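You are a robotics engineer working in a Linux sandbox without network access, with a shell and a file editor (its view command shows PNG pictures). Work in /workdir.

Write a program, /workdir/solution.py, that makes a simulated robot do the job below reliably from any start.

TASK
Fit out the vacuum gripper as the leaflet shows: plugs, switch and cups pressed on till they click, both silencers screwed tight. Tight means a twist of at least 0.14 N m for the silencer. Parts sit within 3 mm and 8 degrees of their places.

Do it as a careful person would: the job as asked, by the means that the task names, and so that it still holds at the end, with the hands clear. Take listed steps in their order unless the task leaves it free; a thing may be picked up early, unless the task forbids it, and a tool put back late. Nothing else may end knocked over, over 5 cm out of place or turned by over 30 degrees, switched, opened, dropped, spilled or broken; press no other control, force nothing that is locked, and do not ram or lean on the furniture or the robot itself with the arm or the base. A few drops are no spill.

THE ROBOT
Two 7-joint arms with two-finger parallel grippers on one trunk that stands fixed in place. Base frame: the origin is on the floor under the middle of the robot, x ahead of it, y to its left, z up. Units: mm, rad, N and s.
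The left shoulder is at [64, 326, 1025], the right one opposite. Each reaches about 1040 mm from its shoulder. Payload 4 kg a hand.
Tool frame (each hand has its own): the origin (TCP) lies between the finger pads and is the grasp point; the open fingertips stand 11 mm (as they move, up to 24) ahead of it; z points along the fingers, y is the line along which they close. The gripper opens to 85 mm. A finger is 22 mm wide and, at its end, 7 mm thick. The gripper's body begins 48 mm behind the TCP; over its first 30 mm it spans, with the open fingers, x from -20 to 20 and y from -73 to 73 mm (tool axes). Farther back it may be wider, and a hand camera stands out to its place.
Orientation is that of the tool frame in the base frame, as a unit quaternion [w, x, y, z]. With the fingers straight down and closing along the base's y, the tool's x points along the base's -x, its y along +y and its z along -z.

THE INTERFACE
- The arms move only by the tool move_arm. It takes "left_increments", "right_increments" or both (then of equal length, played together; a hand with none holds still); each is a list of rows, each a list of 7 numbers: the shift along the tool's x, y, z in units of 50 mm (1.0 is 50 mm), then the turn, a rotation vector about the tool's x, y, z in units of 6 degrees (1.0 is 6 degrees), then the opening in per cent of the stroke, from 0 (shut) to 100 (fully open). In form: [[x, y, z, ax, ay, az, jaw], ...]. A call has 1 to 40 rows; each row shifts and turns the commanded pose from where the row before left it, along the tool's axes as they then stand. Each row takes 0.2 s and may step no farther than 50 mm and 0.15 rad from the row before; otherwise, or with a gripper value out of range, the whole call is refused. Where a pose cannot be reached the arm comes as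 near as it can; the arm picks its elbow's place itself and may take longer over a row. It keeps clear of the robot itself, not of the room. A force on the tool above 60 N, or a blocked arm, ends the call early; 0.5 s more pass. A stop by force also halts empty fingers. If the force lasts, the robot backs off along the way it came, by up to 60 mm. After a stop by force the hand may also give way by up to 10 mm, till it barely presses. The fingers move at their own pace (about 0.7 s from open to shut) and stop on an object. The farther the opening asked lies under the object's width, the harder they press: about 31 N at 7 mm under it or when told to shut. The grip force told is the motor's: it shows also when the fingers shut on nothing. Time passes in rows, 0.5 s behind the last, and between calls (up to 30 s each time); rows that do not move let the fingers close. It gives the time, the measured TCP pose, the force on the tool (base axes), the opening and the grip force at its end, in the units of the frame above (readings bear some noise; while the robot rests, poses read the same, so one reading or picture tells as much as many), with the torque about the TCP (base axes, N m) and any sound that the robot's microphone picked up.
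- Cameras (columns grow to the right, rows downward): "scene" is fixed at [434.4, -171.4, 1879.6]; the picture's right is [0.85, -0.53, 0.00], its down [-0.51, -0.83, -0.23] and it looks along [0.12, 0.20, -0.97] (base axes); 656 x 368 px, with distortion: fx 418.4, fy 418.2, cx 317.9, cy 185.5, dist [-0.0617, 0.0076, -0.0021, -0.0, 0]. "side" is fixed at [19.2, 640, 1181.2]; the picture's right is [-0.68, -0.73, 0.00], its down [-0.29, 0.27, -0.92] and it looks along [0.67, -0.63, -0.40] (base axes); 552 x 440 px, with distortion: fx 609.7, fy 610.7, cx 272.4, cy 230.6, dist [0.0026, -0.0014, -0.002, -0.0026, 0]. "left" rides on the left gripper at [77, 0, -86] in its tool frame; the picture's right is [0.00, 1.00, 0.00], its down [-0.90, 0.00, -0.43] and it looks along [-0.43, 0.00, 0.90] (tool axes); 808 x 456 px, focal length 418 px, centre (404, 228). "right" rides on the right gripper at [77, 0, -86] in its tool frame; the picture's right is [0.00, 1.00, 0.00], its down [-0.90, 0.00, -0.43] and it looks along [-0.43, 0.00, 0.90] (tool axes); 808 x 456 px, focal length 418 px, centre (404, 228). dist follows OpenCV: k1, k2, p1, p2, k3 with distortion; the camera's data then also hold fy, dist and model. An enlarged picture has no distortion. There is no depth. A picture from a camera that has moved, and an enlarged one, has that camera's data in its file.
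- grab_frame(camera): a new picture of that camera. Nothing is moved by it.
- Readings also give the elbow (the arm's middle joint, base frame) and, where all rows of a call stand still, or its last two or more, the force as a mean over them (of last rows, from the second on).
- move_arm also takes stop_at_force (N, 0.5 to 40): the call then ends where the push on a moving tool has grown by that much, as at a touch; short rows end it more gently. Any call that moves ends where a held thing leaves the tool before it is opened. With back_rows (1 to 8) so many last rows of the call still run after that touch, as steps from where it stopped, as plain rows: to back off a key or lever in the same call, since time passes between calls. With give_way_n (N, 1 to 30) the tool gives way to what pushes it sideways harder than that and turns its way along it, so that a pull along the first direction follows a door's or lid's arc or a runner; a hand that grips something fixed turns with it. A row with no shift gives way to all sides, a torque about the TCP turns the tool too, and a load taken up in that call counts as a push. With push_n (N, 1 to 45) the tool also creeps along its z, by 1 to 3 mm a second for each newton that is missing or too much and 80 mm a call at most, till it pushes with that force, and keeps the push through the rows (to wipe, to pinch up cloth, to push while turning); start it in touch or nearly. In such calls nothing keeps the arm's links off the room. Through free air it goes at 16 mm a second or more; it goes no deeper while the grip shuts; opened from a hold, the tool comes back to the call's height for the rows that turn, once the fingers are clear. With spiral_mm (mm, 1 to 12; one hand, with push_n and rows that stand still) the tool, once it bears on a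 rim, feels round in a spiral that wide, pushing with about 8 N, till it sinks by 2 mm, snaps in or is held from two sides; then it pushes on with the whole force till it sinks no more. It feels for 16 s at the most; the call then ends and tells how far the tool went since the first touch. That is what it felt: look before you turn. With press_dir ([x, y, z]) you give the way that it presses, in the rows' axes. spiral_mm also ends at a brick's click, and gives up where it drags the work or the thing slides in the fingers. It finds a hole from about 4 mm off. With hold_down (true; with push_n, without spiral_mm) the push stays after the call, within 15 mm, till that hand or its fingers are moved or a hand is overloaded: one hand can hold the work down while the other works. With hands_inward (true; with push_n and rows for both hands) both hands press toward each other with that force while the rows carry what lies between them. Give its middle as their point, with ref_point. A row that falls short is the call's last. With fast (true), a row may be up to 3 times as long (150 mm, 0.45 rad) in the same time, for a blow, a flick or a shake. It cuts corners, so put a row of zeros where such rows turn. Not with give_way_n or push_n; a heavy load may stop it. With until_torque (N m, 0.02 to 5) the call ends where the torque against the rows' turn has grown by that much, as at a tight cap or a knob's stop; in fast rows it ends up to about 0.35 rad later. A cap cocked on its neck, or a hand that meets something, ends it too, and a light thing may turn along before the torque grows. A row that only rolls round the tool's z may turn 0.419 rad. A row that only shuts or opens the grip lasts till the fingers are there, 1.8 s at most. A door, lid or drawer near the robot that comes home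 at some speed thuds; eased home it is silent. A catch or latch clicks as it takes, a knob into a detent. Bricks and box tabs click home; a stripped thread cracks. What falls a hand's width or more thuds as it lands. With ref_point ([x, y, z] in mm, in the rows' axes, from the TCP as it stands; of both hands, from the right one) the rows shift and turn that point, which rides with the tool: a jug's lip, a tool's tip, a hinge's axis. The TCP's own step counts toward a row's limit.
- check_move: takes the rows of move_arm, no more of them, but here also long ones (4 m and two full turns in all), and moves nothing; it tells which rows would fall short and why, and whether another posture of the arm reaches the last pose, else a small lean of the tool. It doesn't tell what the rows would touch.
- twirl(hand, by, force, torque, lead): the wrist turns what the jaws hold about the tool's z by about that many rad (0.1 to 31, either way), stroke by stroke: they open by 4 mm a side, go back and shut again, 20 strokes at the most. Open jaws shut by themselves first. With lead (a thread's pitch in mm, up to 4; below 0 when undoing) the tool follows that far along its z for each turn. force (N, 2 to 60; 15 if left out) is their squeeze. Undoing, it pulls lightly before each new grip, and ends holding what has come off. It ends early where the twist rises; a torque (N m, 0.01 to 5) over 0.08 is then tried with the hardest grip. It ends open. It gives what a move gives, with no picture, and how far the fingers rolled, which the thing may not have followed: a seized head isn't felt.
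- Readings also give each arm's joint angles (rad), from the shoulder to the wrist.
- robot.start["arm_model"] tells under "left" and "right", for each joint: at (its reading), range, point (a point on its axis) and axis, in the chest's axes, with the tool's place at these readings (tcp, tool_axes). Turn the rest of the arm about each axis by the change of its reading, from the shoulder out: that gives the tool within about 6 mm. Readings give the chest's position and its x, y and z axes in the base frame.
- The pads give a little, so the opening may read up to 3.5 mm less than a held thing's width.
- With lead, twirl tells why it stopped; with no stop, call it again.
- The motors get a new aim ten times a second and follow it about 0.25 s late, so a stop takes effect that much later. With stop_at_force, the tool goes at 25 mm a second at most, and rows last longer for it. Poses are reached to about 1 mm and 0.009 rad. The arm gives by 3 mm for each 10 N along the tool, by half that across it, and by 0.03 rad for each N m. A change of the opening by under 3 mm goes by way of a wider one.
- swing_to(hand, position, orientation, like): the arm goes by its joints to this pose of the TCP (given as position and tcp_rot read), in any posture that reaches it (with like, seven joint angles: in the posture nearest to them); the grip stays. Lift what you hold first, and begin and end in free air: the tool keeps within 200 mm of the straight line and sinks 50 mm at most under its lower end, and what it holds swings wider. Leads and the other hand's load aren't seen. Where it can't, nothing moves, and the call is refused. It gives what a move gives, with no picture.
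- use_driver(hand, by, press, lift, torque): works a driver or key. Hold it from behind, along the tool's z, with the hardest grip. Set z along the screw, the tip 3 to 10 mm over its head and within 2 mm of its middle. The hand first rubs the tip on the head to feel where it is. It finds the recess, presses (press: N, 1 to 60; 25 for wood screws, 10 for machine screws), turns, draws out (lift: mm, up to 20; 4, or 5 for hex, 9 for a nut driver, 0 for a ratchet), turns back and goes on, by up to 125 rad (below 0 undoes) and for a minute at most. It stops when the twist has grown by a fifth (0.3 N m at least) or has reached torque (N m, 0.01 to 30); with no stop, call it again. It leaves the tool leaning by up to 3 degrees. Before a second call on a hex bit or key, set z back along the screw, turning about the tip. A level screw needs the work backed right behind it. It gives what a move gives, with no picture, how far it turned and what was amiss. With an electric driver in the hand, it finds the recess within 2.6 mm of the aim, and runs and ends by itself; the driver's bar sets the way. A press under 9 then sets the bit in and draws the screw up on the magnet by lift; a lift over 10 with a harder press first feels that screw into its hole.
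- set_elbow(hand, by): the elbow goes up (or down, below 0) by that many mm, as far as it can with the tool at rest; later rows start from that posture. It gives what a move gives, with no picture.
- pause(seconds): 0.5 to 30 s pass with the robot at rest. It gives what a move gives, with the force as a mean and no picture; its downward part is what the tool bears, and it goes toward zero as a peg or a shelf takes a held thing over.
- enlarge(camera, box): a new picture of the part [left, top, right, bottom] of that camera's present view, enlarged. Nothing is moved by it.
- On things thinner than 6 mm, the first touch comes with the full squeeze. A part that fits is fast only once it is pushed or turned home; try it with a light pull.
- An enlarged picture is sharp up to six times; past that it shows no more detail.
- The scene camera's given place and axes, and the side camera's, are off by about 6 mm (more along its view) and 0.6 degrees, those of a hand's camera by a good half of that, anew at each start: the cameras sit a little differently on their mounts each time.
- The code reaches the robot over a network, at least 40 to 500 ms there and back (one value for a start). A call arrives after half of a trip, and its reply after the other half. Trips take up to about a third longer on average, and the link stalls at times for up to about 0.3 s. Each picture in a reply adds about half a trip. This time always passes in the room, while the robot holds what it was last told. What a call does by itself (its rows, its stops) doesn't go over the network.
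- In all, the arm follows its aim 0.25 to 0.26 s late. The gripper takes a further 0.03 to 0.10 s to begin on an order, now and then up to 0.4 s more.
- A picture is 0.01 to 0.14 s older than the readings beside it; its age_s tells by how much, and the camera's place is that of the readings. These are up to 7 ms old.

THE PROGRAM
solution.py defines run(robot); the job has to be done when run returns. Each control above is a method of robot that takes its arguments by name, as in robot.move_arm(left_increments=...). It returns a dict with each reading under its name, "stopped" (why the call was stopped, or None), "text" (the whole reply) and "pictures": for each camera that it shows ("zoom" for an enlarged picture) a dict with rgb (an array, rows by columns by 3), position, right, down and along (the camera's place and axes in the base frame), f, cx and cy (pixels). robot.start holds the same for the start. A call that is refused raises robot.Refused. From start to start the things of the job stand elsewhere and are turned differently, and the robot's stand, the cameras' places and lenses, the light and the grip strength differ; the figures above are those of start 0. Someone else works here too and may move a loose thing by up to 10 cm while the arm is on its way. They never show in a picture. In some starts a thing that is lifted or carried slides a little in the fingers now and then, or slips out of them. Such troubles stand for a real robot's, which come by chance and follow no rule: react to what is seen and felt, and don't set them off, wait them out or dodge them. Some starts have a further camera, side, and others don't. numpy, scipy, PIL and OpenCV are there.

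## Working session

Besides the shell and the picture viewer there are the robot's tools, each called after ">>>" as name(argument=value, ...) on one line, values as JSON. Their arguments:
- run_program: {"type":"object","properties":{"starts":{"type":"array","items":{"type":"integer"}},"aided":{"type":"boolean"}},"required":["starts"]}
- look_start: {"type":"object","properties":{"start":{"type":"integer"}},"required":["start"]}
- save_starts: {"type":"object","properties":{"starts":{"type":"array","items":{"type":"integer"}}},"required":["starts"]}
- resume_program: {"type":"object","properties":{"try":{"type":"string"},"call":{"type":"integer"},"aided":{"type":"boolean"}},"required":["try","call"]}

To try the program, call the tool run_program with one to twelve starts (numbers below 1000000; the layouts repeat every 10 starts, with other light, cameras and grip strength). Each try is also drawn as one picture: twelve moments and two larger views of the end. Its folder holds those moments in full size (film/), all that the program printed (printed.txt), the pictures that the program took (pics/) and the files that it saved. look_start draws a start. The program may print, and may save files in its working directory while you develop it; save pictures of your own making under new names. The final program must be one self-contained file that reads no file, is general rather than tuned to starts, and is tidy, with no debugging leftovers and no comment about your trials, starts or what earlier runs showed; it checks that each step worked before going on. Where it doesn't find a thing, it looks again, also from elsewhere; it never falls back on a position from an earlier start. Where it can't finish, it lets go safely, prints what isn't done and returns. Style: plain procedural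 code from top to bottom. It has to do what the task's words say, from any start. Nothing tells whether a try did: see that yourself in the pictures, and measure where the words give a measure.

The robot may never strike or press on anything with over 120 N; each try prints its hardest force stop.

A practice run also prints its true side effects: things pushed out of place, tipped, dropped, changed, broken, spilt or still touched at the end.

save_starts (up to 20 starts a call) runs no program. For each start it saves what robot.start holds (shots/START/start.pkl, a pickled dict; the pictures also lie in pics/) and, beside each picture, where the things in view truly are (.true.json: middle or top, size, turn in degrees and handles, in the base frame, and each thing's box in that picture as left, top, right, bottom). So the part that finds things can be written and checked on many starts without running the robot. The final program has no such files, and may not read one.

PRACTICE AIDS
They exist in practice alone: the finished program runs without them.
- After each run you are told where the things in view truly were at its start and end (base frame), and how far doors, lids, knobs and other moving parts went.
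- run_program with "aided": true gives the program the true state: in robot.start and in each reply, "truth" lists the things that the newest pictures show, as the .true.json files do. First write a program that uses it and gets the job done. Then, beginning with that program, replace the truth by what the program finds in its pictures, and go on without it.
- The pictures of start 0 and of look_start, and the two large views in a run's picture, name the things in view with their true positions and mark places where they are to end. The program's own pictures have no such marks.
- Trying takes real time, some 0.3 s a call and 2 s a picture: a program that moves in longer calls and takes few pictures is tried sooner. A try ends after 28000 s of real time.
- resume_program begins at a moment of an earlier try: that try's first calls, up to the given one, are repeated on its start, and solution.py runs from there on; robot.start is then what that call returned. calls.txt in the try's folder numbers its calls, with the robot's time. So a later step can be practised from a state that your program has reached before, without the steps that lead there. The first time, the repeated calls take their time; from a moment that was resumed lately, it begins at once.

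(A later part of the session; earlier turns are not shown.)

>>> run_program(starts=[200,201,202,203,204,205,206,207,208,209])

```text
start 200: the program ran to its end; ended at 1801 s after 933 calls; force stops 0; side effects: none; picture: runs/023_start200/film.png
truly, at the start (base frame, mm): spacer sleeve middle [688.0, 298.0, 755.0], turned 65.0 degrees; spacer sleeve middle [630.0, 328.0, 755.0], turned 55.0 degrees; spacer sleeve middle [607.0, -173.0, 755.0], turned 137.0 degrees; spacer sleeve middle [516.0, 10.0, 755.0], turned -23.0 degrees; pump cartridge middle [581.0, 74.0, 766.0], turned 176.0 degrees; locating pin middle [848.0, 185.0, 763.0], turned 99.0 degrees; pump cartridge middle [588.0, 268.0, 766.0], turned 94.0 degrees; locating pin middle [593.0, 8.0, 763.0], turned -176.0 degrees; suction cup middle [579.0, 202.0, 757.0], turned 97.0 degrees; suction cup middle [533.0, 308.0, 757.0], turned -68.0 degrees; suction cup middle [554.0, -262.0, 757.0], turned -148.0 degrees; suction cup middle [697.0, -416.0, 757.0], turned -175.0 degrees; silencer middle [565.0, 129.0, 762.0], turned -55.0 degrees; blanking plug middle [927.0, -241.0, 755.0], turned -15.0 degrees; silencer middle [603.0, -118.0, 762.0], turned 178.0 degrees; blanking plug middle [568.0, -488.0, 755.0], turned 109.0 degrees
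truly, at the end (base frame, mm): spacer sleeve middle [772.0, 65.0, 805.0], turned 34.0 degrees; spacer sleeve middle [668.0, -135.0, 805.0], turned 26.0 degrees; spacer sleeve middle [772.0, -135.0, 805.0], turned 136.0 degrees; spacer sleeve middle [668.0, 65.0, 805.0], turned -24.0 degrees; pump cartridge middle [768.0, 10.0, 816.0], turned 178.0 degrees; locating pin middle [720.0, -139.0, 813.0], turned 84.0 degrees; pump cartridge middle [768.0, -50.0, 816.0], turned 95.0 degrees; locating pin middle [720.0, 69.0, 813.0], turned -161.0 degrees; suction cup middle [772.0, 65.0, 837.0], turned 52.0 degrees; suction cup middle [668.0, 65.0, 837.0], turned -98.0 degrees; suction cup middle [772.0, -135.0, 837.0], turned -148.0 degrees; suction cup middle [668.0, -135.0, 837.0], turned -145.0 degrees; silencer middle [768.0, -50.0, 826.0], turned -38.0 degrees; blanking plug middle [670.0, -85.0, 808.0], turned -155.0 degrees; silencer middle [768.0, 10.0, 826.0], turned 180.0 degrees; blanking plug middle [718.0, 10.0, 807.0], turned -176.0 degrees
Done.

start 201: the program ran to its end; ended at 1509 s after 752 calls; force stops 0; side effects: none; picture: runs/023_start201/film.png
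truly, at the start (base frame, mm): spacer sleeve middle [713.0, -454.0, 755.0], turned -177.0 degrees; spacer sleeve middle [732.0, -172.0, 755.0], turned 10.0 degrees; spacer sleeve middle [202.0, -604.0, 755.0], turned -165.0 degrees; spacer sleeve middle [212.0, -753.0, 755.0], turned -21.0 degrees; pump cartridge middle [757.0, -375.0, 766.0], turned -174.0 degrees; locating pin middle [411.0, -370.0, 763.0], turned -120.0 degrees; pump cartridge middle [642.0, -539.0, 766.0], turned 45.0 degrees; locating pin middle [544.0, -213.0, 763.0], turned 142.0 degrees; suction cup middle [377.0, -432.0, 757.0], turned 138.0 degrees; suction cup middle [616.0, -176.0, 757.0], turned -50.0 degrees; suction cup middle [333.0, -499.0, 757.0], turned -12.0 degrees; suction cup middle [311.0, -410.0, 757.0], turned 16.0 degrees; silencer middle [801.0, -314.0, 762.0], turned -1.0 degrees; blanking plug middle [145.0, -678.0, 755.0], turned 37.0 degrees; silencer middle [251.0, -458.0, 762.0], turned 112.0 degrees; blanking plug middle [439.0, -774.0, 755.0], turned -63.0 degrees
truly, at the end (base frame, mm): spacer sleeve middle [627.0, -465.0, 805.0], turned -162.0 degrees; spacer sleeve middle [553.0, -391.0, 805.0], turned 115.0 degrees; spacer sleeve middle [412.0, -532.0, 805.0], turned -154.0 degrees; spacer sleeve middle [486.0, -606.0, 805.0], turned 25.0 degrees; pump cartridge middle [543.0, -543.0, 816.0], turned 156.0 degrees; locating pin middle [593.0, -425.0, 813.0], turned -134.0 degrees; pump cartridge middle [585.0, -501.0, 816.0], turned 42.0 degrees; locating pin middle [446.0, -572.0, 813.0], turned 97.0 degrees; suction cup middle [627.0, -465.0, 837.0], turned 136.0 degrees; suction cup middle [412.0, -532.0, 837.0], turned -171.0 degrees; suction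 cup middle [486.0, -606.0, 837.0], turned -12.0 degrees; suction cup middle [554.0, -391.0, 837.0], turned 31.0 degrees; silencer middle [585.0, -501.0, 826.0], turned -16.0 degrees; blanking plug middle [449.0, -499.0, 807.0], turned 68.0 degrees; silencer middle [543.0, -543.0, 826.0], turned 113.0 degrees; blanking plug middle [550.0, -465.0, 807.0], turned -151.0 degrees
Done.

start 202: the program ran to its end; ended at 1207 s after 721 calls; force stops 0; side effects: none; picture: runs/023_start202/film.png
truly, at the start (base frame, mm): spacer sleeve middle [773.0, 308.0, 755.0], turned 21.0 degrees; spacer sleeve middle [542.0, 278.0, 755.0], turned 0.0 degrees; spacer sleeve middle [578.0, -294.0, 755.0], turned 124.0 degrees; spacer sleeve middle [664.0, -442.0, 755.0], turned -94.0 degrees; pump cartridge middle [758.0, 190.0, 772.0], turned -134.0 degrees; locating pin middle [519.0, -12.0, 763.0], turned 87.0 degrees; pump cartridge middle [616.0, 344.0, 766.0], turned 85.0 degrees; locating pin middle [601.0, 264.0, 763.0], turned 90.0 degrees; suction cup middle [605.0, 57.0, 757.0], turned 75.0 degrees; suction cup middle [620.0, -65.0, 757.0], turned -116.0 degrees; suction cup middle [720.0, -415.0, 757.0], turned 77.0 degrees; suction cup middle [542.0, -177.0, 757.0], turned 38.0 degrees; silencer middle [539.0, 70.0, 762.0], turned 49.0 degrees; blanking plug middle [629.0, 8.0, 755.0], turned 95.0 degrees; silencer middle [805.0, -366.0, 762.0], turned 57.0 degrees; blanking plug middle [612.0, -379.0, 755.0], turned 6.0 degrees
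truly, at the end (base frame, mm): spacer sleeve middle [772.0, 65.0, 805.0], turned -9.0 degrees; spacer sleeve middle [668.0, 65.0, 805.0], turned -30.0 degrees; spacer sleeve middle [772.0, -135.0, 805.0], turned 138.0 degrees; spacer sleeve middle [668.0, -135.0, 805.0], turned -77.0 degrees; pump cartridge middle [768.0, 10.0, 816.0], turned -149.0 degrees; locating pin middle [720.0, 69.0, 813.0], turned 102.0 degrees; pump cartridge middle [768.0, -50.0, 816.0], turned 25.0 degrees; locating pin middle [720.0, -140.0, 813.0], turned 89.0 degrees; suction cup middle [772.0, 65.0, 837.0], turned 75.0 degrees; suction cup middle [772.0, -135.0, 837.0], turned -116.0 degrees; suction cup middle [668.0, -135.0, 837.0], turned 92.0 degrees; suction cup middle [668.0, 65.0, 837.0], turned 53.0 degrees; silencer middle [768.0, 10.0, 826.0], turned 49.0 degrees; blanking plug middle [670.0, -85.0, 807.0], turned 110.0 degrees; silencer middle [768.0, -50.0, 826.0], turned 72.0 degrees; blanking plug middle [718.0, 10.0, 807.0], turned 126.0 degrees
Done.

start 203: the program ran to its end; ended at 1147 s after 688 calls; force stops 0; side effects: none; picture: runs/023_start203/film.png
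truly, at the start (base frame, mm): spacer sleeve middle [595.0, 175.0, 755.0], turned -68.0 degrees; spacer sleeve middle [807.0, 174.0, 755.0], turned -21.0 degrees; spacer sleeve middle [597.0, -133.0, 755.0], turned 159.0 degrees; spacer sleeve middle [530.0, -263.0, 755.0], turned -131.0 degrees; pump cartridge middle [537.0, 21.0, 766.0], turned -179.0 degrees; locating pin middle [558.0, -67.0, 763.0], turned -145.0 degrees; pump cartridge middle [602.0, 98.0, 766.0], turned -7.0 degrees; locating pin middle [641.0, 274.0, 763.0], turned -173.0 degrees; suction cup middle [567.0, -202.0, 757.0], turned 108.0 degrees; suction cup middle [589.0, 43.0, 757.0], turned 125.0 degrees; suction cup middle [820.0, -405.0, 757.0], turned 147.0 degrees; suction cup middle [554.0, -320.0, 757.0], turned -154.0 degrees; silencer middle [545.0, 210.0, 762.0], turned -105.0 degrees; blanking plug middle [663.0, -462.0, 755.0], turned -70.0 degrees; silencer middle [571.0, -513.0, 762.0], turned -107.0 degrees; blanking plug middle [570.0, -416.0, 755.0], turned 80.0 degrees
truly, at the end (base frame, mm): spacer sleeve middle [668.0, 15.0, 805.0], turned -84.0 degrees; spacer sleeve middle [772.0, 15.0, 805.0], turned -36.0 degrees; spacer sleeve middle [772.0, -185.0, 805.0], turned 160.0 degrees; spacer sleeve middle [668.0, -185.0, 805.0], turned -132.0 degrees; pump cartridge middle [768.0, -100.0, 816.0], turned 166.0 degrees; locating pin middle [720.0, 19.0, 813.0], turned -145.0 degrees; pump cartridge middle [768.0, -40.0, 816.0], turned -38.0 degrees; locating pin middle [720.0, -189.0, 813.0], turned 157.0 degrees; suction cup middle [772.0, -185.0, 837.0], turned 108.0 degrees; suction cup middle [772.0, 15.0, 837.0], turned 126.0 degrees; suction cup middle [668.0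, -185.0, 837.0], turned 162.0 degrees; suction cup middle [668.0, 15.0, 837.0], turned -124.0 degrees; silencer middle [768.0, -40.0, 826.0], turned -135.0 degrees; blanking plug middle [670.0, -135.0, 807.0], turned -25.0 degrees; silencer middle [768.0, -100.0, 826.0], turned 103.0 degrees; blanking plug middle [718.0, -40.0, 807.0], turned 154.0 degrees
Done.

start 204: the program ran to its end; ended at 1853 s after 986 calls; force stops 0; side effects: none; picture: runs/023_start204/film.png
truly, at the start (base frame, mm): spacer sleeve middle [712.0, -186.0, 755.0], turned -2.0 degrees; spacer sleeve middle [889.0, -466.0, 755.0], turned -61.0 degrees; spacer sleeve middle [535.0, -736.0, 755.0], turned 28.0 degrees; spacer sleeve middle [442.0, -532.0, 755.0], turned 22.0 degrees; pump cartridge middle [544.0, -423.0, 766.0], turned -10.0 degrees; locating pin middle [766.0, -463.0, 763.0], turned -2.0 degrees; pump cartridge middle [565.0, -328.0, 766.0], turned -59.0 degrees; locating pin middle [792.0, -373.0, 769.0], turned 106.0 degrees; suction cup middle [646.0, -305.0, 757.0], turned -70.0 degrees; suction cup middle [501.0, -510.0, 757.0], turned -149.0 degrees; suction cup middle [408.0, -837.0, 757.0], turned 21.0 degrees; suction cup middle [387.0, -573.0, 757.0], turned 47.0 degrees; silencer middle [783.0, -280.0, 762.0], turned 144.0 degrees; blanking plug middle [435.0, -469.0, 755.0], turned -85.0 degrees; silencer middle [514.0, -847.0, 762.0], turned -109.0 degrees; blanking plug middle [327.0, -527.0, 755.0], turned -95.0 degrees
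truly, at the end (base frame, mm): spacer sleeve middle [659.0, -427.0, 805.0], turned -32.0 degrees; spacer sleeve middle [518.0, -568.0, 805.0], turned -76.0 degrees; spacer sleeve middle [592.0, -641.0, 805.0], turned 45.0 degrees; spacer sleeve middle [733.0, -500.0, 805.0], turned 62.0 degrees; pump cartridge middle [691.0, -536.0, 816.0], turned -10.0 degrees; locating pin middle [699.0, -461.0, 813.0], turned -47.0 degrees; pump cartridge middle [649.0, -578.0, 816.0], turned -88.0 degrees; locating pin middle [552.0, -608.0, 813.0], turned 56.0 degrees; suction cup middle [733.0, -500.0, 837.0], turned -85.0 degrees; suction cup middle [592.0, -641.0, 837.0], turned -149.0 degrees; suction cup middle [518.0, -568.0, 837.0], turned 51.0 degrees; suction cup middle [660.0, -426.0, 837.0], turned 62.0 degrees; silencer middle [649.0, -578.0, 826.0], turned 164.0 degrees; blanking plug middle [656.0, -501.0, 807.0], turned -59.0 degrees; silencer middle [692.0, -536.0, 826.0], turned 91.0 degrees; blanking plug middle [555.0, -534.0, 807.0], turned -80.0 degrees
Done.

start 205: the program ran to its end; ended at 1540 s after 755 calls; force stops 0; side effects: none; picture: runs/023_start205/film.png
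truly, at the start (base frame, mm): spacer sleeve middle [384.0, -365.0, 755.0], turned 104.0 degrees; spacer sleeve middle [549.0, -180.0, 755.0], turned -89.0 degrees; spacer sleeve middle [155.0, -661.0, 755.0], turned 99.0 degrees; spacer sleeve middle [251.0, -831.0, 755.0], turned 169.0 degrees; pump cartridge middle [646.0, -114.0, 766.0], turned -111.0 degrees; locating pin middle [525.0, -265.0, 763.0], turned 15.0 degrees; pump cartridge middle [609.0, -164.0, 747.0], turned -39.0 degrees; locating pin middle [709.0, -312.0, 746.0], turned -130.0 degrees; suction cup middle [270.0, -508.0, 757.0], turned -41.0 degrees; suction cup middle [653.0, -412.0, 757.0], turned -1.0 degrees; suction cup middle [423.0, -403.0, 757.0], turned 148.0 degrees; suction cup middle [515.0, -714.0, 757.0], turned 141.0 degrees; silencer middle [703.0, -355.0, 762.0], turned -29.0 degrees; blanking plug middle [320.0, -465.0, 755.0], turned 114.0 degrees; silencer middle [367.0, -787.0, 762.0], turned 118.0 degrees; blanking plug middle [260.0, -719.0, 755.0], turned 143.0 degrees
truly, at the end (base frame, mm): spacer sleeve middle [627.0, -464.0, 805.0], turned 104.0 degrees; spacer sleeve middle [554.0, -391.0, 805.0], turned -104.0 degrees; spacer sleeve middle [412.0, -532.0, 805.0], turned 113.0 degrees; spacer sleeve middle [485.0, -606.0, 805.0], turned -146.0 degrees; pump cartridge middle [585.0, -501.0, 816.0], turned -111.0 degrees; locating pin middle [593.0, -425.0, 813.0], turned -15.0 degrees; pump cartridge middle [543.0, -543.0, 816.0], turned -65.0 degrees; locating pin middle [446.0, -572.0, 813.0], turned -65.0 degrees; suction cup middle [412.0, -532.0, 837.0], turned -26.0 degrees; suction cup middle [627.0, -465.0, 837.0], turned -31.0 degrees; suction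 cup middle [554.0, -391.0, 837.0], turned 164.0 degrees; suction cup middle [486.0, -606.0, 837.0], turned 157.0 degrees; silencer middle [585.0, -501.0, 826.0], turned -45.0 degrees; blanking plug middle [449.0, -499.0, 807.0], turned 115.0 degrees; silencer middle [543.0, -543.0, 826.0], turned 148.0 degrees; blanking plug middle [550.0, -465.0, 807.0], turned -171.0 degrees
Done.

start 206: the program ran to its end; ended at 1410 s after 672 calls; force stops 0; side effects: none; picture: runs/023_start206/film.png
truly, at the start (base frame, mm): spacer sleeve middle [430.0, -438.0, 755.0], turned 99.0 degrees; spacer sleeve middle [535.0, -274.0, 755.0], turned 158.0 degrees; spacer sleeve middle [368.0, -856.0, 755.0], turned -126.0 degrees; spacer sleeve middle [343.0, -756.0, 755.0], turned -83.0 degrees; pump cartridge middle [731.0, -439.0, 766.0], turned 113.0 degrees; locating pin middle [510.0, -680.0, 763.0], turned -133.0 degrees; pump cartridge middle [282.0, -478.0, 766.0], turned 38.0 degrees; locating pin middle [385.0, -414.0, 763.0], turned -3.0 degrees; suction cup middle [638.0, -352.0, 757.0], turned 29.0 degrees; suction cup middle [483.0, -327.0, 757.0], turned 10.0 degrees; suction cup middle [74.0, -818.0, 757.0], turned 128.0 degrees; suction cup middle [383.0, -499.0, 757.0], turned 77.0 degrees; silencer middle [645.0, -453.0, 762.0], turned -87.0 degrees; blanking plug middle [249.0, -503.0, 755.0], turned 0.0 degrees; silencer middle [301.0, -896.0, 762.0], turned 21.0 degrees; blanking plug middle [253.0, -649.0, 755.0], turned 86.0 degrees
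truly, at the end (base frame, mm): spacer sleeve middle [521.0, -570.0, 805.0], turned 128.0 degrees; spacer sleeve middle [447.0, -497.0, 805.0], turned 127.0 degrees; spacer sleeve middle [306.0, -638.0, 805.0], turned -110.0 degrees; spacer sleeve middle [380.0, -712.0, 805.0], turned -9.0 degrees; pump cartridge middle [437.0, -649.0, 816.0], turned 83.0 degrees; locating pin middle [487.0, -531.0, 813.0], turned -119.0 degrees; pump cartridge middle [480.0, -607.0, 816.0], turned 38.0 degrees; locating pin middle [340.0, -678.0, 813.0], turned -33.0 degrees; suction cup middle [448.0, -497.0, 837.0], turned -1.0 degrees; suction cup middle [380.0, -712.0, 837.0], turned -35.0 degrees; suction cup middle [306.0, -639.0, 837.0], turned 173.0 degrees; suction cup middle [521.0, -571.0, 837.0], turned 93.0 degrees; silencer middle [479.0, -607.0, 826.0], turned -103.0 degrees; blanking plug middle [444.0, -571.0, 807.0], turned 15.0 degrees; silencer middle [437.0, -649.0, 826.0], turned 36.0 degrees; blanking plug middle [343.0, -605.0, 807.0], turned 39.0 degrees
Done.

start 207: the program ran to its end; ended at 1339 s after 670 calls; force stops 0; side effects: none; picture: runs/023_start207/film.png
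truly, at the start (base frame, mm): spacer sleeve middle [637.0, -200.0, 755.0], turned 45.0 degrees; spacer sleeve middle [465.0, -279.0, 755.0], turned 9.0 degrees; spacer sleeve middle [376.0, -555.0, 755.0], turned -179.0 degrees; spacer sleeve middle [173.0, -715.0, 755.0], turned -156.0 degrees; pump cartridge middle [599.0, -374.0, 766.0], turned 159.0 degrees; locating pin middle [391.0, -484.0, 763.0], turned 117.0 degrees; pump cartridge middle [390.0, -409.0, 766.0], turned -23.0 degrees; locating pin middle [826.0, -350.0, 763.0], turned -10.0 degrees; suction cup middle [446.0, -395.0, 757.0], turned -123.0 degrees; suction cup middle [583.0, -244.0, 757.0], turned 123.0 degrees; suction cup middle [472.0, -704.0, 757.0], turned -11.0 degrees; suction cup middle [328.0, -398.0, 757.0], turned -80.0 degrees; silencer middle [646.0, -125.0, 762.0], turned 117.0 degrees; blanking plug middle [366.0, -803.0, 755.0], turned -42.0 degrees; silencer middle [237.0, -587.0, 762.0], turned -46.0 degrees; blanking plug middle [295.0, -859.0, 755.0], turned 145.0 degrees
truly, at the end (base frame, mm): spacer sleeve middle [486.0, -606.0, 805.0], turned 0.0 degrees; spacer sleeve middle [627.0, -465.0, 805.0], turned 9.0 degrees; spacer sleeve middle [553.0, -391.0, 805.0], turned -44.0 degrees; spacer sleeve middle [412.0, -533.0, 805.0], turned -111.0 degrees; pump cartridge middle [586.0, -501.0, 816.0], turned 99.0 degrees; locating pin middle [593.0, -425.0, 813.0], turned 132.0 degrees; pump cartridge middle [543.0, -543.0, 816.0], turned -38.0 degrees; locating pin middle [446.0, -572.0, 813.0], turned -40.0 degrees; suction cup middle [627.0, -465.0, 837.0], turned -123.0 degrees; suction cup middle [554.0, -391.0, 837.0], turned 109.0 degrees; suction cup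 middle [486.0, -606.0, 837.0], turned 4.0 degrees; suction cup middle [412.0, -532.0, 837.0], turned -95.0 degrees; silencer middle [543.0, -543.0, 826.0], turned 103.0 degrees; blanking plug middle [449.0, -499.0, 807.0], turned -12.0 degrees; silencer middle [585.0, -501.0, 826.0], turned -2.0 degrees; blanking plug middle [550.0, -465.0, 807.0], turned -170.0 degrees
Done.

start 208: the program ran to its end; ended at 1398 s after 751 calls; force stops 0; side effects: none; picture: runs/023_start208/film.png
truly, at the start (base frame, mm): spacer sleeve middle [542.0, -270.0, 755.0], turned 15.0 degrees; spacer sleeve middle [618.0, -549.0, 755.0], turned 33.0 degrees; spacer sleeve middle [132.0, -655.0, 755.0], turned 143.0 degrees; spacer sleeve middle [398.0, -803.0, 755.0], turned 55.0 degrees; pump cartridge middle [409.0, -480.0, 766.0], turned 76.0 degrees; locating pin middle [634.0, -305.0, 763.0], turned -143.0 degrees; pump cartridge middle [557.0, -422.0, 772.0], turned 75.0 degrees; locating pin middle [332.0, -608.0, 763.0], turned -150.0 degrees; suction cup middle [344.0, -491.0, 757.0], turned 98.0 degrees; suction cup middle [722.0, -368.0, 757.0], turned -99.0 degrees; suction cup middle [253.0, -643.0, 757.0], turned -70.0 degrees; suction cup middle [200.0, -765.0, 757.0], turned 137.0 degrees; silencer middle [439.0, -377.0, 762.0], turned -172.0 degrees; blanking plug middle [317.0, -891.0, 755.0], turned 87.0 degrees; silencer middle [135.0, -908.0, 762.0], turned -150.0 degrees; blanking plug middle [264.0, -722.0, 761.0], turned -171.0 degrees
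truly, at the end (base frame, mm): spacer sleeve middle [483.0, -532.0, 805.0], turned -25.0 degrees; spacer sleeve middle [557.0, -606.0, 805.0], turned 48.0 degrees; spacer sleeve middle [341.0, -674.0, 805.0], turned 173.0 degrees; spacer sleeve middle [415.0, -747.0, 805.0], turned 115.0 degrees; pump cartridge middle [515.0, -642.0, 816.0], turned 75.0 degrees; locating pin middle [375.0, -714.0, 813.0], turned -113.0 degrees; pump cartridge middle [472.0, -684.0, 816.0], turned 45.0 degrees; locating pin middle [523.0, -566.0, 813.0], turned -135.0 degrees; suction cup middle [556.0, -606.0, 837.0], turned 98.0 degrees; suction cup middle [483.0, -532.0, 837.0], turned -39.0 degrees; suction cup middle [342.0, -674.0, 837.0], turned 59.0 degrees; suction cup middle [415.0, -747.0, 837.0], turned 167.0 degrees; silencer middle [515.0, -642.0, 826.0], turned 159.0 degrees; blanking plug middle [479.0, -607.0, 807.0], turned 117.0 degrees; silencer middle [472.0, -684.0, 826.0], turned -110.0 degrees; blanking plug middle [378.0, -640.0, 807.0], turned -155.0 degrees
Done.

start 209: the program ran to its end; ended at 1812 s after 887 calls; force stops 0; side effects: none; picture: runs/023_start209/film.png
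truly, at the start (base frame, mm): spacer sleeve middle [649.0, -611.0, 755.0], turned -99.0 degrees; spacer sleeve middle [743.0, -194.0, 755.0], turned 33.0 degrees; spacer sleeve middle [341.0, -475.0, 755.0], turned 142.0 degrees; spacer sleeve middle [358.0, -853.0, 755.0], turned 7.0 degrees; pump cartridge middle [857.0, -303.0, 766.0], turned 76.0 degrees; locating pin middle [550.0, -370.0, 763.0], turned 102.0 degrees; pump cartridge middle [782.0, -401.0, 766.0], turned 78.0 degrees; locating pin middle [581.0, -345.0, 763.0], turned 44.0 degrees; suction cup middle [653.0, -198.0, 757.0], turned -80.0 degrees; suction cup middle [442.0, -445.0, 757.0], turned -116.0 degrees; suction cup middle [395.0, -505.0, 757.0], turned -58.0 degrees; suction cup middle [478.0, -345.0, 757.0], turned -10.0 degrees; silencer middle [666.0, -123.0, 762.0], turned -55.0 degrees; blanking plug middle [475.0, -692.0, 755.0], turned 164.0 degrees; silencer middle [311.0, -586.0, 762.0], turned -117.0 degrees; blanking plug middle [624.0, -405.0, 755.0], turned -88.0 degrees
truly, at the end (base frame, mm): spacer sleeve middle [649.0, -611.0, 755.0], turned -99.0 degrees; spacer sleeve middle [743.0, -194.0, 755.0], turned 33.0 degrees; spacer sleeve middle [341.0, -475.0, 755.0], turned 142.0 degrees; spacer sleeve middle [358.0, -853.0, 755.0], turned 7.0 degrees; pump cartridge middle [579.0, -578.0, 816.0], turned -159.0 degrees; locating pin middle [629.0, -460.0, 813.0], turned 87.0 degrees; pump cartridge middle [621.0, -536.0, 816.0], turned 63.0 degrees; locating pin middle [482.0, -607.0, 813.0], turned 14.0 degrees; suction cup middle [653.0, -198.0, 757.0], turned -80.0 degrees; suction cup middle [442.0, -445.0, 757.0], turned -116.0 degrees; suction cup middle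 [395.0, -505.0, 757.0], turned -58.0 degrees; suction cup middle [478.0, -345.0, 757.0], turned -10.0 degrees; silencer middle [766.0, -466.0, 755.0], turned 39.0 degrees; blanking plug middle [484.0, -534.0, 807.0], turned -166.0 degrees; silencer middle [621.0, -536.0, 826.0], turned -87.0 degrees; blanking plug middle [585.0, -501.0, 807.0], turned -148.0 degrees
Not done: silencer, sleeve, sleeve, sleeve, sleeve, cup, cup, cup, cup
```

View /workdir/runs/023_start209/film.png

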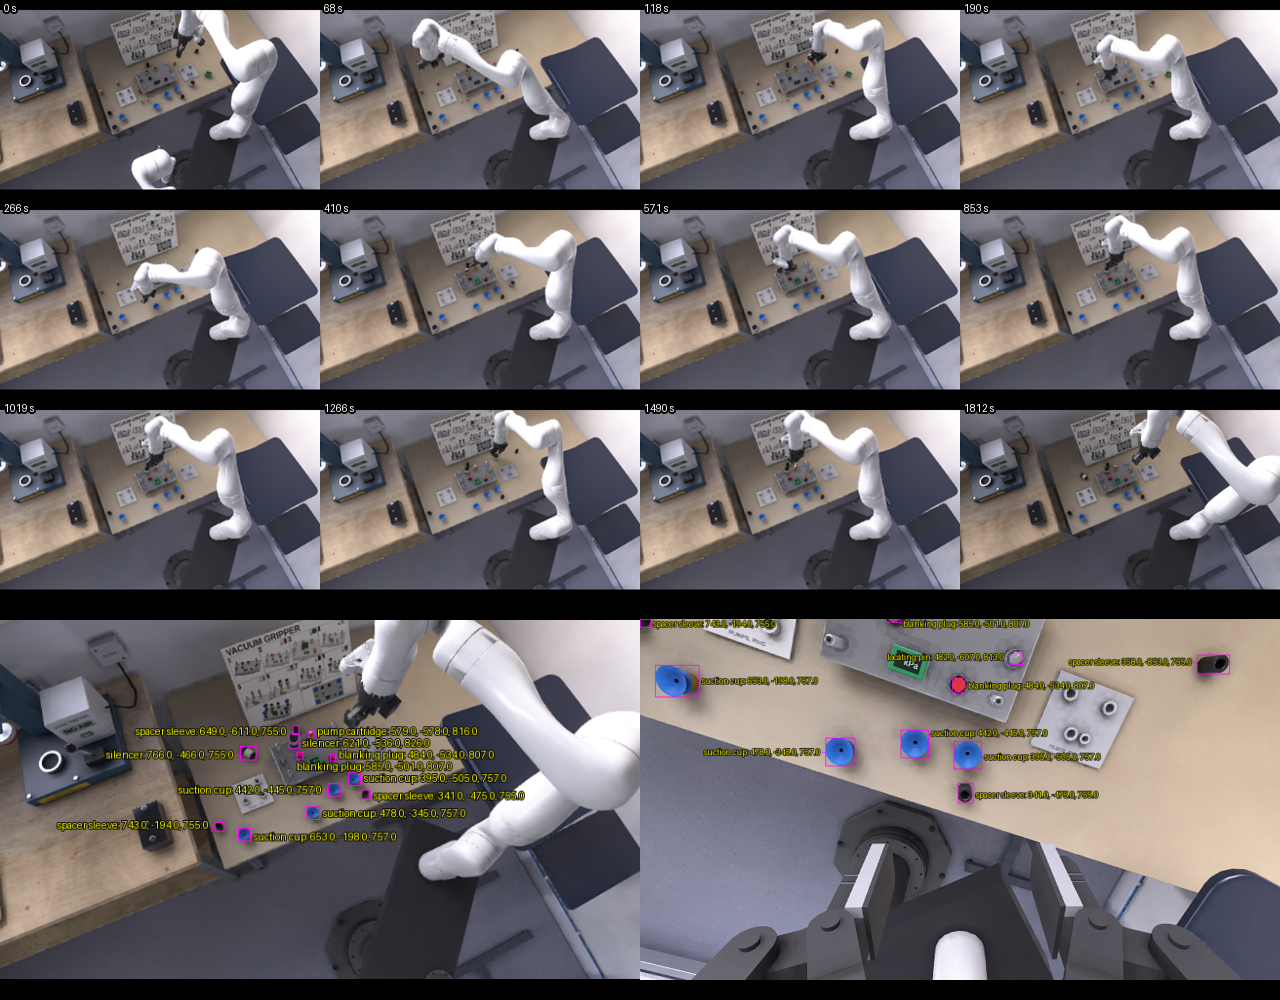

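```bash
cd /workdir && cp solution.py w/solution_023.py && ls runs/023_start209 runs/023_start209/film; ls runs/023_start209/pics | wc -l; tail -150 runs/023_start209/calls.txt | cut -c1-200
```

```text
runs/023_start209:
calls.txt
film
film.png
pics
printed.txt
solution.py

runs/023_start209/film:
00_0s.png
01_68s.png
02_118s.png
03_190s.png
04_266s.png
05_410s.png
06_571s.png
07_853s.png
08_1019s.png
09_1266s.png
10_1490s.png
11_1812s.png
290
737 1463.3 s move_arm
738 1465.3 s move_arm
739 1466.4 s move_arm
740 1469.1 s move_arm
741 1470.2 s move_arm
742 1471.3 s move_arm
743 1472.5 s pause
744 1472.6 s grab_frame
745 1478.0 s move_arm
746 1478.2 s enlarge
747 1479.4 s move_arm
748 1481.9 s move_arm
749 1483.2 s move_arm
750 1484.4 s pause
751 1484.6 s enlarge
752 1487.4 s move_arm
753 1489.9 s swing_to
754 1492.5 s move_arm
755 1493.7 s pause
756 1493.9 s enlarge
757 1495.9 s move_arm
758 1497.0 s move_arm
759 1498.1 s move_arm
760 1499.2 s move_arm
761 1500.3 s move_arm
762 1501.3 s move_arm
763 1502.4 s move_arm
764 1503.5 s move_arm
765 1520.8 s move_arm
766 1521.9 s move_arm
767 1523.0 s move_arm
768 1524.1 s move_arm
769 1525.6 s move_arm
770 1526.7 s move_arm
771 1528.6 s move_arm
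772 1529.8 s pause
773 1530.0 s enlarge
774 1531.9 s move_arm
775 1533.0 s move_arm
776 1534.1 s move_arm
777 1535.2 s move_arm
778 1552.5 s move_arm
779 1553.6 s move_arm
780 1554.7 s move_arm
781 1555.8 s move_arm
782 1556.9 s move_arm
783 1558.4 s move_arm
784 1560.7 s swing_to
785 1566.2 s move_arm
786 1567.3 s pause
787 1567.5 s enlarge
788 1569.5 s move_arm
789 1572.2 s move_arm
790 1573.3 s move_arm
791 1576.3 s move_arm
792 1577.4 s move_arm
793 1578.5 s move_arm
794 1579.7 s pause
795 1579.9 s grab_frame
796 1585.3 s move_arm
797 1585.5 s enlarge
798 1588.2 s move_arm
799 1593.9 s swing_to
800 1594.0 s enlarge
801 1601.5 s swing_to
802 1602.7 s pause
803 1602.9 s grab_frame
804 1606.8 s swing_to
805 1608.0 s pause
806 1608.2 s grab_frame
807 1610.7 s swing_to
808 1611.9 s pause
809 1612.1 s grab_frame
810 1614.6 s swing_to
811 1615.8 s pause
812 1615.9 s grab_frame
813 1619.1 s swing_to
814 1620.3 s pause
815 1620.5 s grab_frame
816 1628.2 s swing_to
817 1629.3 s pause
818 1629.5 s grab_frame
819 1655.8 s swing_to
820 1657.0 s pause
821 1657.2 s grab_frame
822 1665.0 s swing_to
823 1666.2 s pause
824 1666.4 s grab_frame
825 1669.3 s swing_to
826 1670.5 s pause
827 1670.7 s grab_frame
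828 1672.9 s swing_to
829 1674.1 s pause
830 1674.3 s grab_frame
831 1677.9 s swing_to
832 1679.0 s pause
833 1679.2 s grab_frame
834 1681.5 s swing_to
835 1682.7 s pause
836 1682.9 s grab_frame
837 1685.6 s swing_to
838 1686.8 s pause
839 1687.0 s grab_frame
840 1705.1 s move_arm
841 1712.3 s swing_to
842 1713.5 s pause
843 1713.7 s grab_frame
844 1718.8 s move_arm
845 1719.0 s enlarge
846 1720.2 s move_arm
847 1723.1 s move_arm
848 1724.4 s move_arm
849 1725.6 s pause
850 1725.8 s enlarge
851 1728.8 s move_arm
852 1730.2 s swing_to
853 1737.0 s swing_to
854 1738.2 s swing_to
855 1743.8 s move_arm
856 1744.9 s pause
857 1745.1 s enlarge
858 1747.1 s move_arm
859 1749.8 s move_arm
860 1750.9 s move_arm
861 1753.8 s move_arm
862 1755.6 s move_arm
863 1761.0 s swing_to
864 1762.2 s pause
865 1762.4 s grab_frame
866 1767.9 s move_arm
867 1768.1 s enlarge
868 1769.5 s move_arm
869 1771.8 s move_arm
870 1772.9 s move_arm
871 1774.7 s move_arm
872 1775.9 s pause
873 1776.1 s enlarge
874 1778.9 s move_arm
875 1788.0 s move_arm
876 1790.5 s move_arm
877 1795.0 s move_arm
878 1797.0 s move_arm
879 1798.2 s pause
880 1798.4 s enlarge
881 1800.4 s move_arm
882 1802.4 s move_arm
883 1803.5 s move_arm
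884 1805.2 s move_arm
885 1807.3 s move_arm
886 1812.2 s swing_to
```

```bash
cd /workdir && ls runs/023_start209/pics | grep png | tr '\n' ' '; cat w/mont.py; grep -n -E "enlarge|grab" runs/023_start209/calls.txt | awk '{print NR, $0}' | tail -100 | awk '{printf "%s:%s:%s:%s  ", $1,$2,$3,$5}'
```

```text
000_left.png 000_right.png 000_scene.png 000_side.png 010_right.png 015_right.png 019_right.png 023_right.png 027_right.png 031_right.png 035_right.png 038_right.png 042_right.png 046_right.png 052_right.png 055_zoom.png 062_zoom.png 068_zoom.png 079_zoom.png 085_right.png 088_zoom.png 093_zoom.png 099_zoom.png 118_zoom.png 124_right.png 127_zoom.png 132_zoom.png 138_zoom.png 157_zoom.png 162_right.png 165_zoom.png 169_zoom.png 175_zoom.png 184_zoom.png 190_right.png 192_zoom.png 196_zoom.png 202_zoom.png 215_zoom.png 220_right.png 223_zoom.png 227_zoom.png 232_zoom.png 245_zoom.png 251_right.png 253_zoom.png 257_zoom.png 263_zoom.png 272_zoom.png 278_right.png 280_zoom.png 285_zoom.png 290_zoom.png 306_zoom.png 312_zoom.png 357_zoom.png 362_right.png 365_zoom.png 369_zoom.png 374_zoom.png 377_right.png 381_right.png 384_right.png 387_right.png 390_right.png 393_right.png 397_right.png 400_right.png 403_right.png 406_right.png 409_right.png 412_right.png 415_right.png 420_right.png 422_zoom.png 428_zoom.png 433_zoom.png 451_zoom.png 469_zoom.png 477_right.png 479_zoom.png 485_zoom.png 490_zoom.png 508_zoom.png 526_zoom.png 534_right.png 536_zoom.png 540_zoom.png 545_zoom.png 561_zoom.png 580_zoom.png 588_right.png 590_zoom.png 594_zoom.png 599_zoom.png 618_zoom.png 635_zoom.png 643_right.png 645_zoom.png 651_zoom.png 656_zoom.png 673_zoom.png 688_zoom.png 696_right.png 699_zoom.png 703_zoom.png 708_zoom.png 725_zoom.png 740_zoom.png 748_right.png 750_zoom.png 757_zoom.png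 762_zoom.png 781_zoom.png 794_zoom.png 802_right.png 804_zoom.png 809_zoom.png 815_zoom.png 832_zoom.png 846_zoom.png 855_right.png 857_zoom.png 860_zoom.png 863_right.png 866_right.png 869_right.png 872_right.png 875_right.png 878_right.png 882_right.png 885_right.png 888_right.png 891_right.png 894_right.png 897_right.png 900_right.png 904_right.png 906_zoom.png 911_zoom.png 919_zoom.png 927_right.png 929_zoom.png 935_zoom.png 943_zoom.png import cv2, numpy as np, sys
def mont(ims, cols, out, scale=1.0):
    ims=[cv2.imread(i) if isinstance(i,str) else i for i in ims]
    if scale!=1: ims=[cv2.resize(i,None,fx=scale,fy=scale,interpolation=cv2.INTER_AREA if scale<1 else cv2.INTER_CUBIC) for i in ims]
    H=max(i.shape[0] for i in ims);W=max(i.shape[1] for i in ims)
    rows=-(-len(ims)//cols)
    o=np.zeros((rows*H,cols*W,3),np.uint8)
    for k,i in enumerate(ims): o[k//cols*H:k//cols*H+i.shape[0],k%cols*W:k%cols*W+i.shape[1]]=i
    cv2.imwrite(out,o)
if __name__=='__main__':
    mont(sys.argv[4:],int(sys.argv[2]),sys.argv[1],float(sys.argv[3]))
42:218:218:395.8:enlarge  43:222:222:400.9:enlarge  44:227:227:411.8:enlarge  45:236:236:425.8:enlarge  46:241:241:432.4:grab_frame  47:243:243:437.9:enlarge  48:248:248:444.3:enlarge  49:253:253:453.8:enlarge  50:268:268:472.9:enlarge  51:273:273:484.1:enlarge  52:315:315:589.6:enlarge  53:320:320:596.2:grab_frame  54:322:322:601.8:enlarge  55:326:326:607.1:enlarge  56:331:331:621.4:enlarge  57:334:334:630.2:grab_frame  58:337:337:635.5:grab_frame  59:340:340:639.4:grab_frame  60:343:343:643.2:grab_frame  61:346:346:647.7:grab_frame  62:349:349:656.8:grab_frame  63:352:352:676.1:grab_frame  64:355:355:685.3:grab_frame  65:358:358:689.5:grab_frame  66:361:361:693.2:grab_frame  67:364:364:698.1:grab_frame  68:367:367:701.6:grab_frame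  69:370:370:705.7:grab_frame  70:374:374:719.4:grab_frame  71:376:376:724.9:enlarge  72:382:382:732.5:enlarge  73:387:387:742.2:enlarge  74:404:404:778.3:enlarge  75:421:421:818.7:enlarge  76:429:429:830.5:grab_frame  77:431:431:836.1:enlarge  78:437:437:843.5:enlarge  79:442:442:851.5:enlarge  80:459:459:887.5:enlarge  81:476:476:928.4:enlarge  82:484:484:939.8:grab_frame  83:486:486:945.3:enlarge  84:490:490:950.6:enlarge  85:495:495:959.1:enlarge  86:510:510:993.0:enlarge  87:528:528:1034.6:enlarge  88:536:536:1046.4:grab_frame  89:538:538:1051.9:enlarge  90:542:542:1057.3:enlarge  91:547:547:1065.0:enlarge  92:565:565:1102.2:enlarge  93:581:581:1141.9:enlarge  94:589:589:1153.4:grab_frame  95:591:591:1159.0:enlarge  96:597:597:1166.5:enlarge  97:602:602:1175.7:enlarge  98:618:618:1210.6:enlarge  99:633:633:1248.6:enlarge  100:641:641:1260.1:grab_frame  101:643:643:1265.7:enlarge  102:647:647:1271.0:enlarge  103:652:652:1279.8:enlarge  104:669:669:1315.9:enlarge  105:683:683:1353.7:enlarge  106:691:691:1364.8:grab_frame  107:693:693:1370.4:enlarge  108:700:700:1379.0:enlarge  109:705:705:1388.2:enlarge  110:723:723:1425.4:enlarge  111:736:736:1461.5:enlarge  112:744:744:1472.6:grab_frame  113:746:746:1478.2:enlarge  114:751:751:1484.6:enlarge  115:756:756:1493.9:enlarge  116:773:773:1530.0:enlarge  117:787:787:1567.5:enlarge  118:795:795:1579.9:grab_frame  119:797:797:1585.5:enlarge  120:800:800:1594.0:enlarge  121:803:803:1602.9:grab_frame  122:806:806:1608.2:grab_frame  123:809:809:1612.1:grab_frame  124:812:812:1615.9:grab_frame  125:815:815:1620.5:grab_frame  126:818:818:1629.5:grab_frame  127:821:821:1657.2:grab_frame  128:824:824:1666.4:grab_frame  129:827:827:1670.7:grab_frame  130:830:830:1674.3:grab_frame  131:833:833:1679.2:grab_frame  132:836:836:1682.9:grab_frame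  133:839:839:1687.0:grab_frame  134:843:843:1713.7:grab_frame  135:845:845:1719.0:enlarge  136:850:850:1725.8:enlarge  137:857:857:1745.1:enlarge  138:865:865:1762.4:grab_frame  139:867:867:1768.1:enlarge  140:873:873:1776.1:enlarge  141:880:880:1798.4:enlarge  
```

```bash
cd /workdir/runs/023_start209/pics && python3 /workdir/w/mont.py /workdir/w/o.png 3 0.6 357_zoom.png 362_right.png 365_zoom.png 369_zoom.png 374_zoom.png 420_right.png 422_zoom.png 428_zoom.png 433_zoom.png 451_zoom.png 469_zoom.png 479_zoom.png
```

```text
(no output)
```

View /workdir/w/o.png

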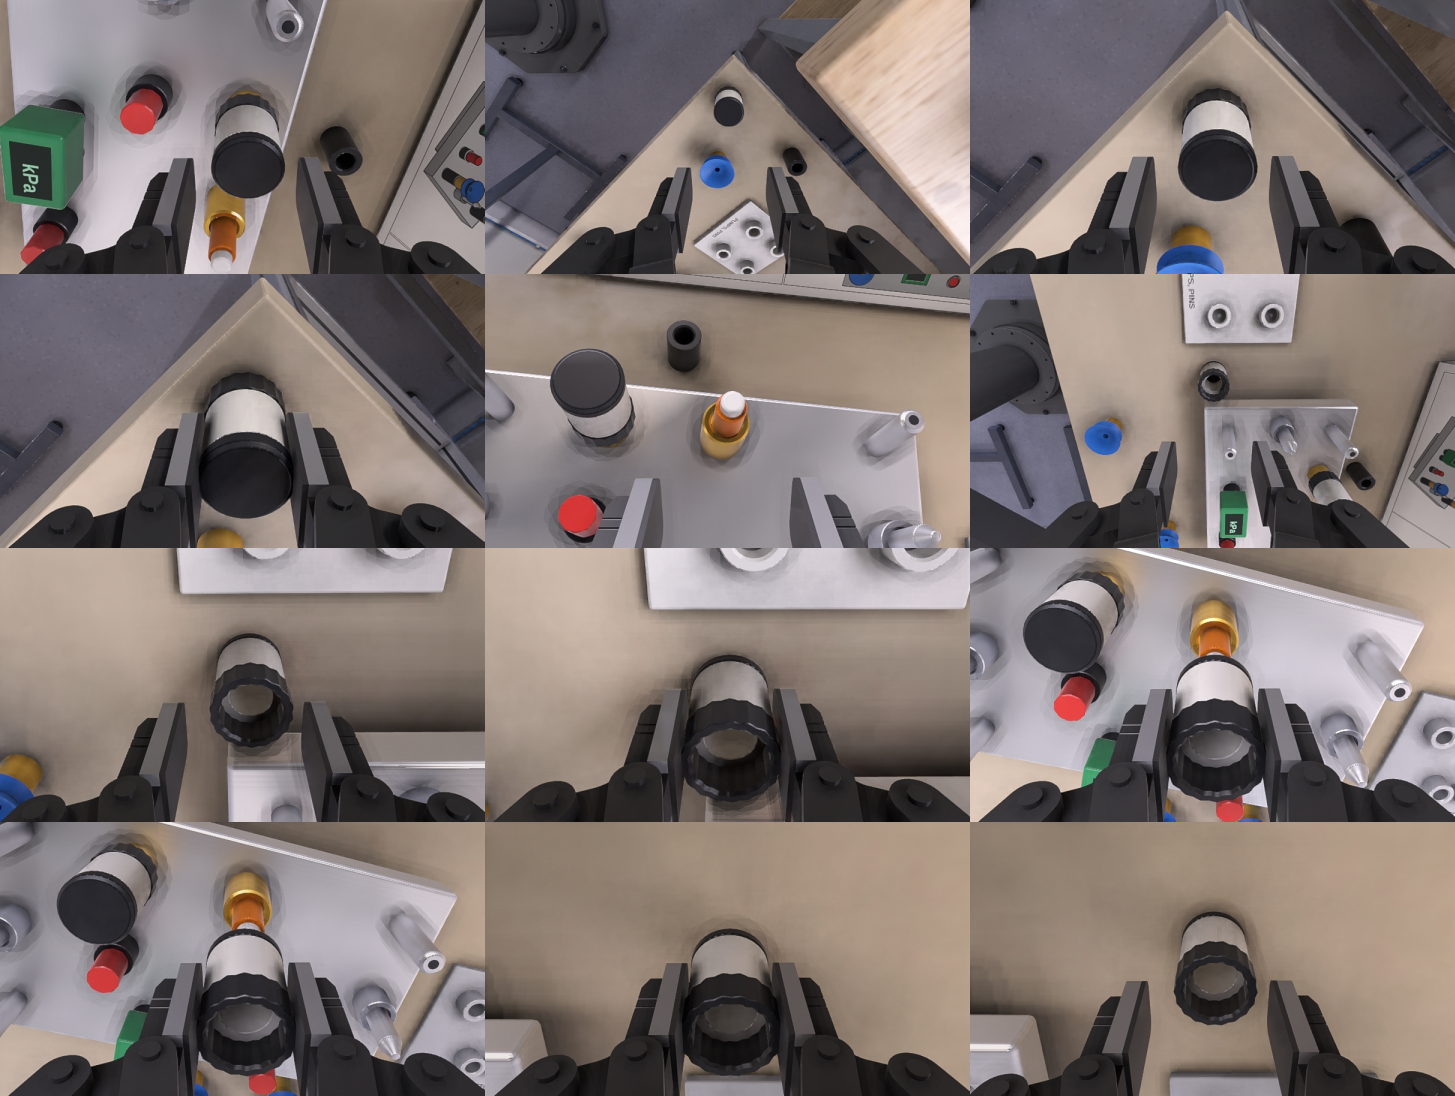

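```bash
cd /workdir/runs/023_start209/pics && python3 /workdir/w/mont.py /workdir/w/o.png 3 0.6 846_zoom.png 855_right.png 857_zoom.png 904_right.png 906_zoom.png 911_zoom.png 919_zoom.png 927_right.png 929_zoom.png 935_zoom.png 943_zoom.png; cd /workdir/runs; f=""; for s in 200 201 202 203 204 205 206 207 208; do l=$(ls 023_start$s/pics/*zoom.png | sort -t/ -k3 -n | tail -1); f="$f $l"; done; echo $f; python3 /workdir/w/mont.py /workdir/w/o2.png 3 0.7 $f
```

```text
023_start200/pics/993_zoom.png 023_start201/pics/806_zoom.png 023_start202/pics/774_zoom.png 023_start203/pics/738_zoom.png 023_start204/pics/1048_zoom.png 023_start205/pics/809_zoom.png 023_start206/pics/728_zoom.png 023_start207/pics/721_zoom.png 023_start208/pics/807_zoom.png
```

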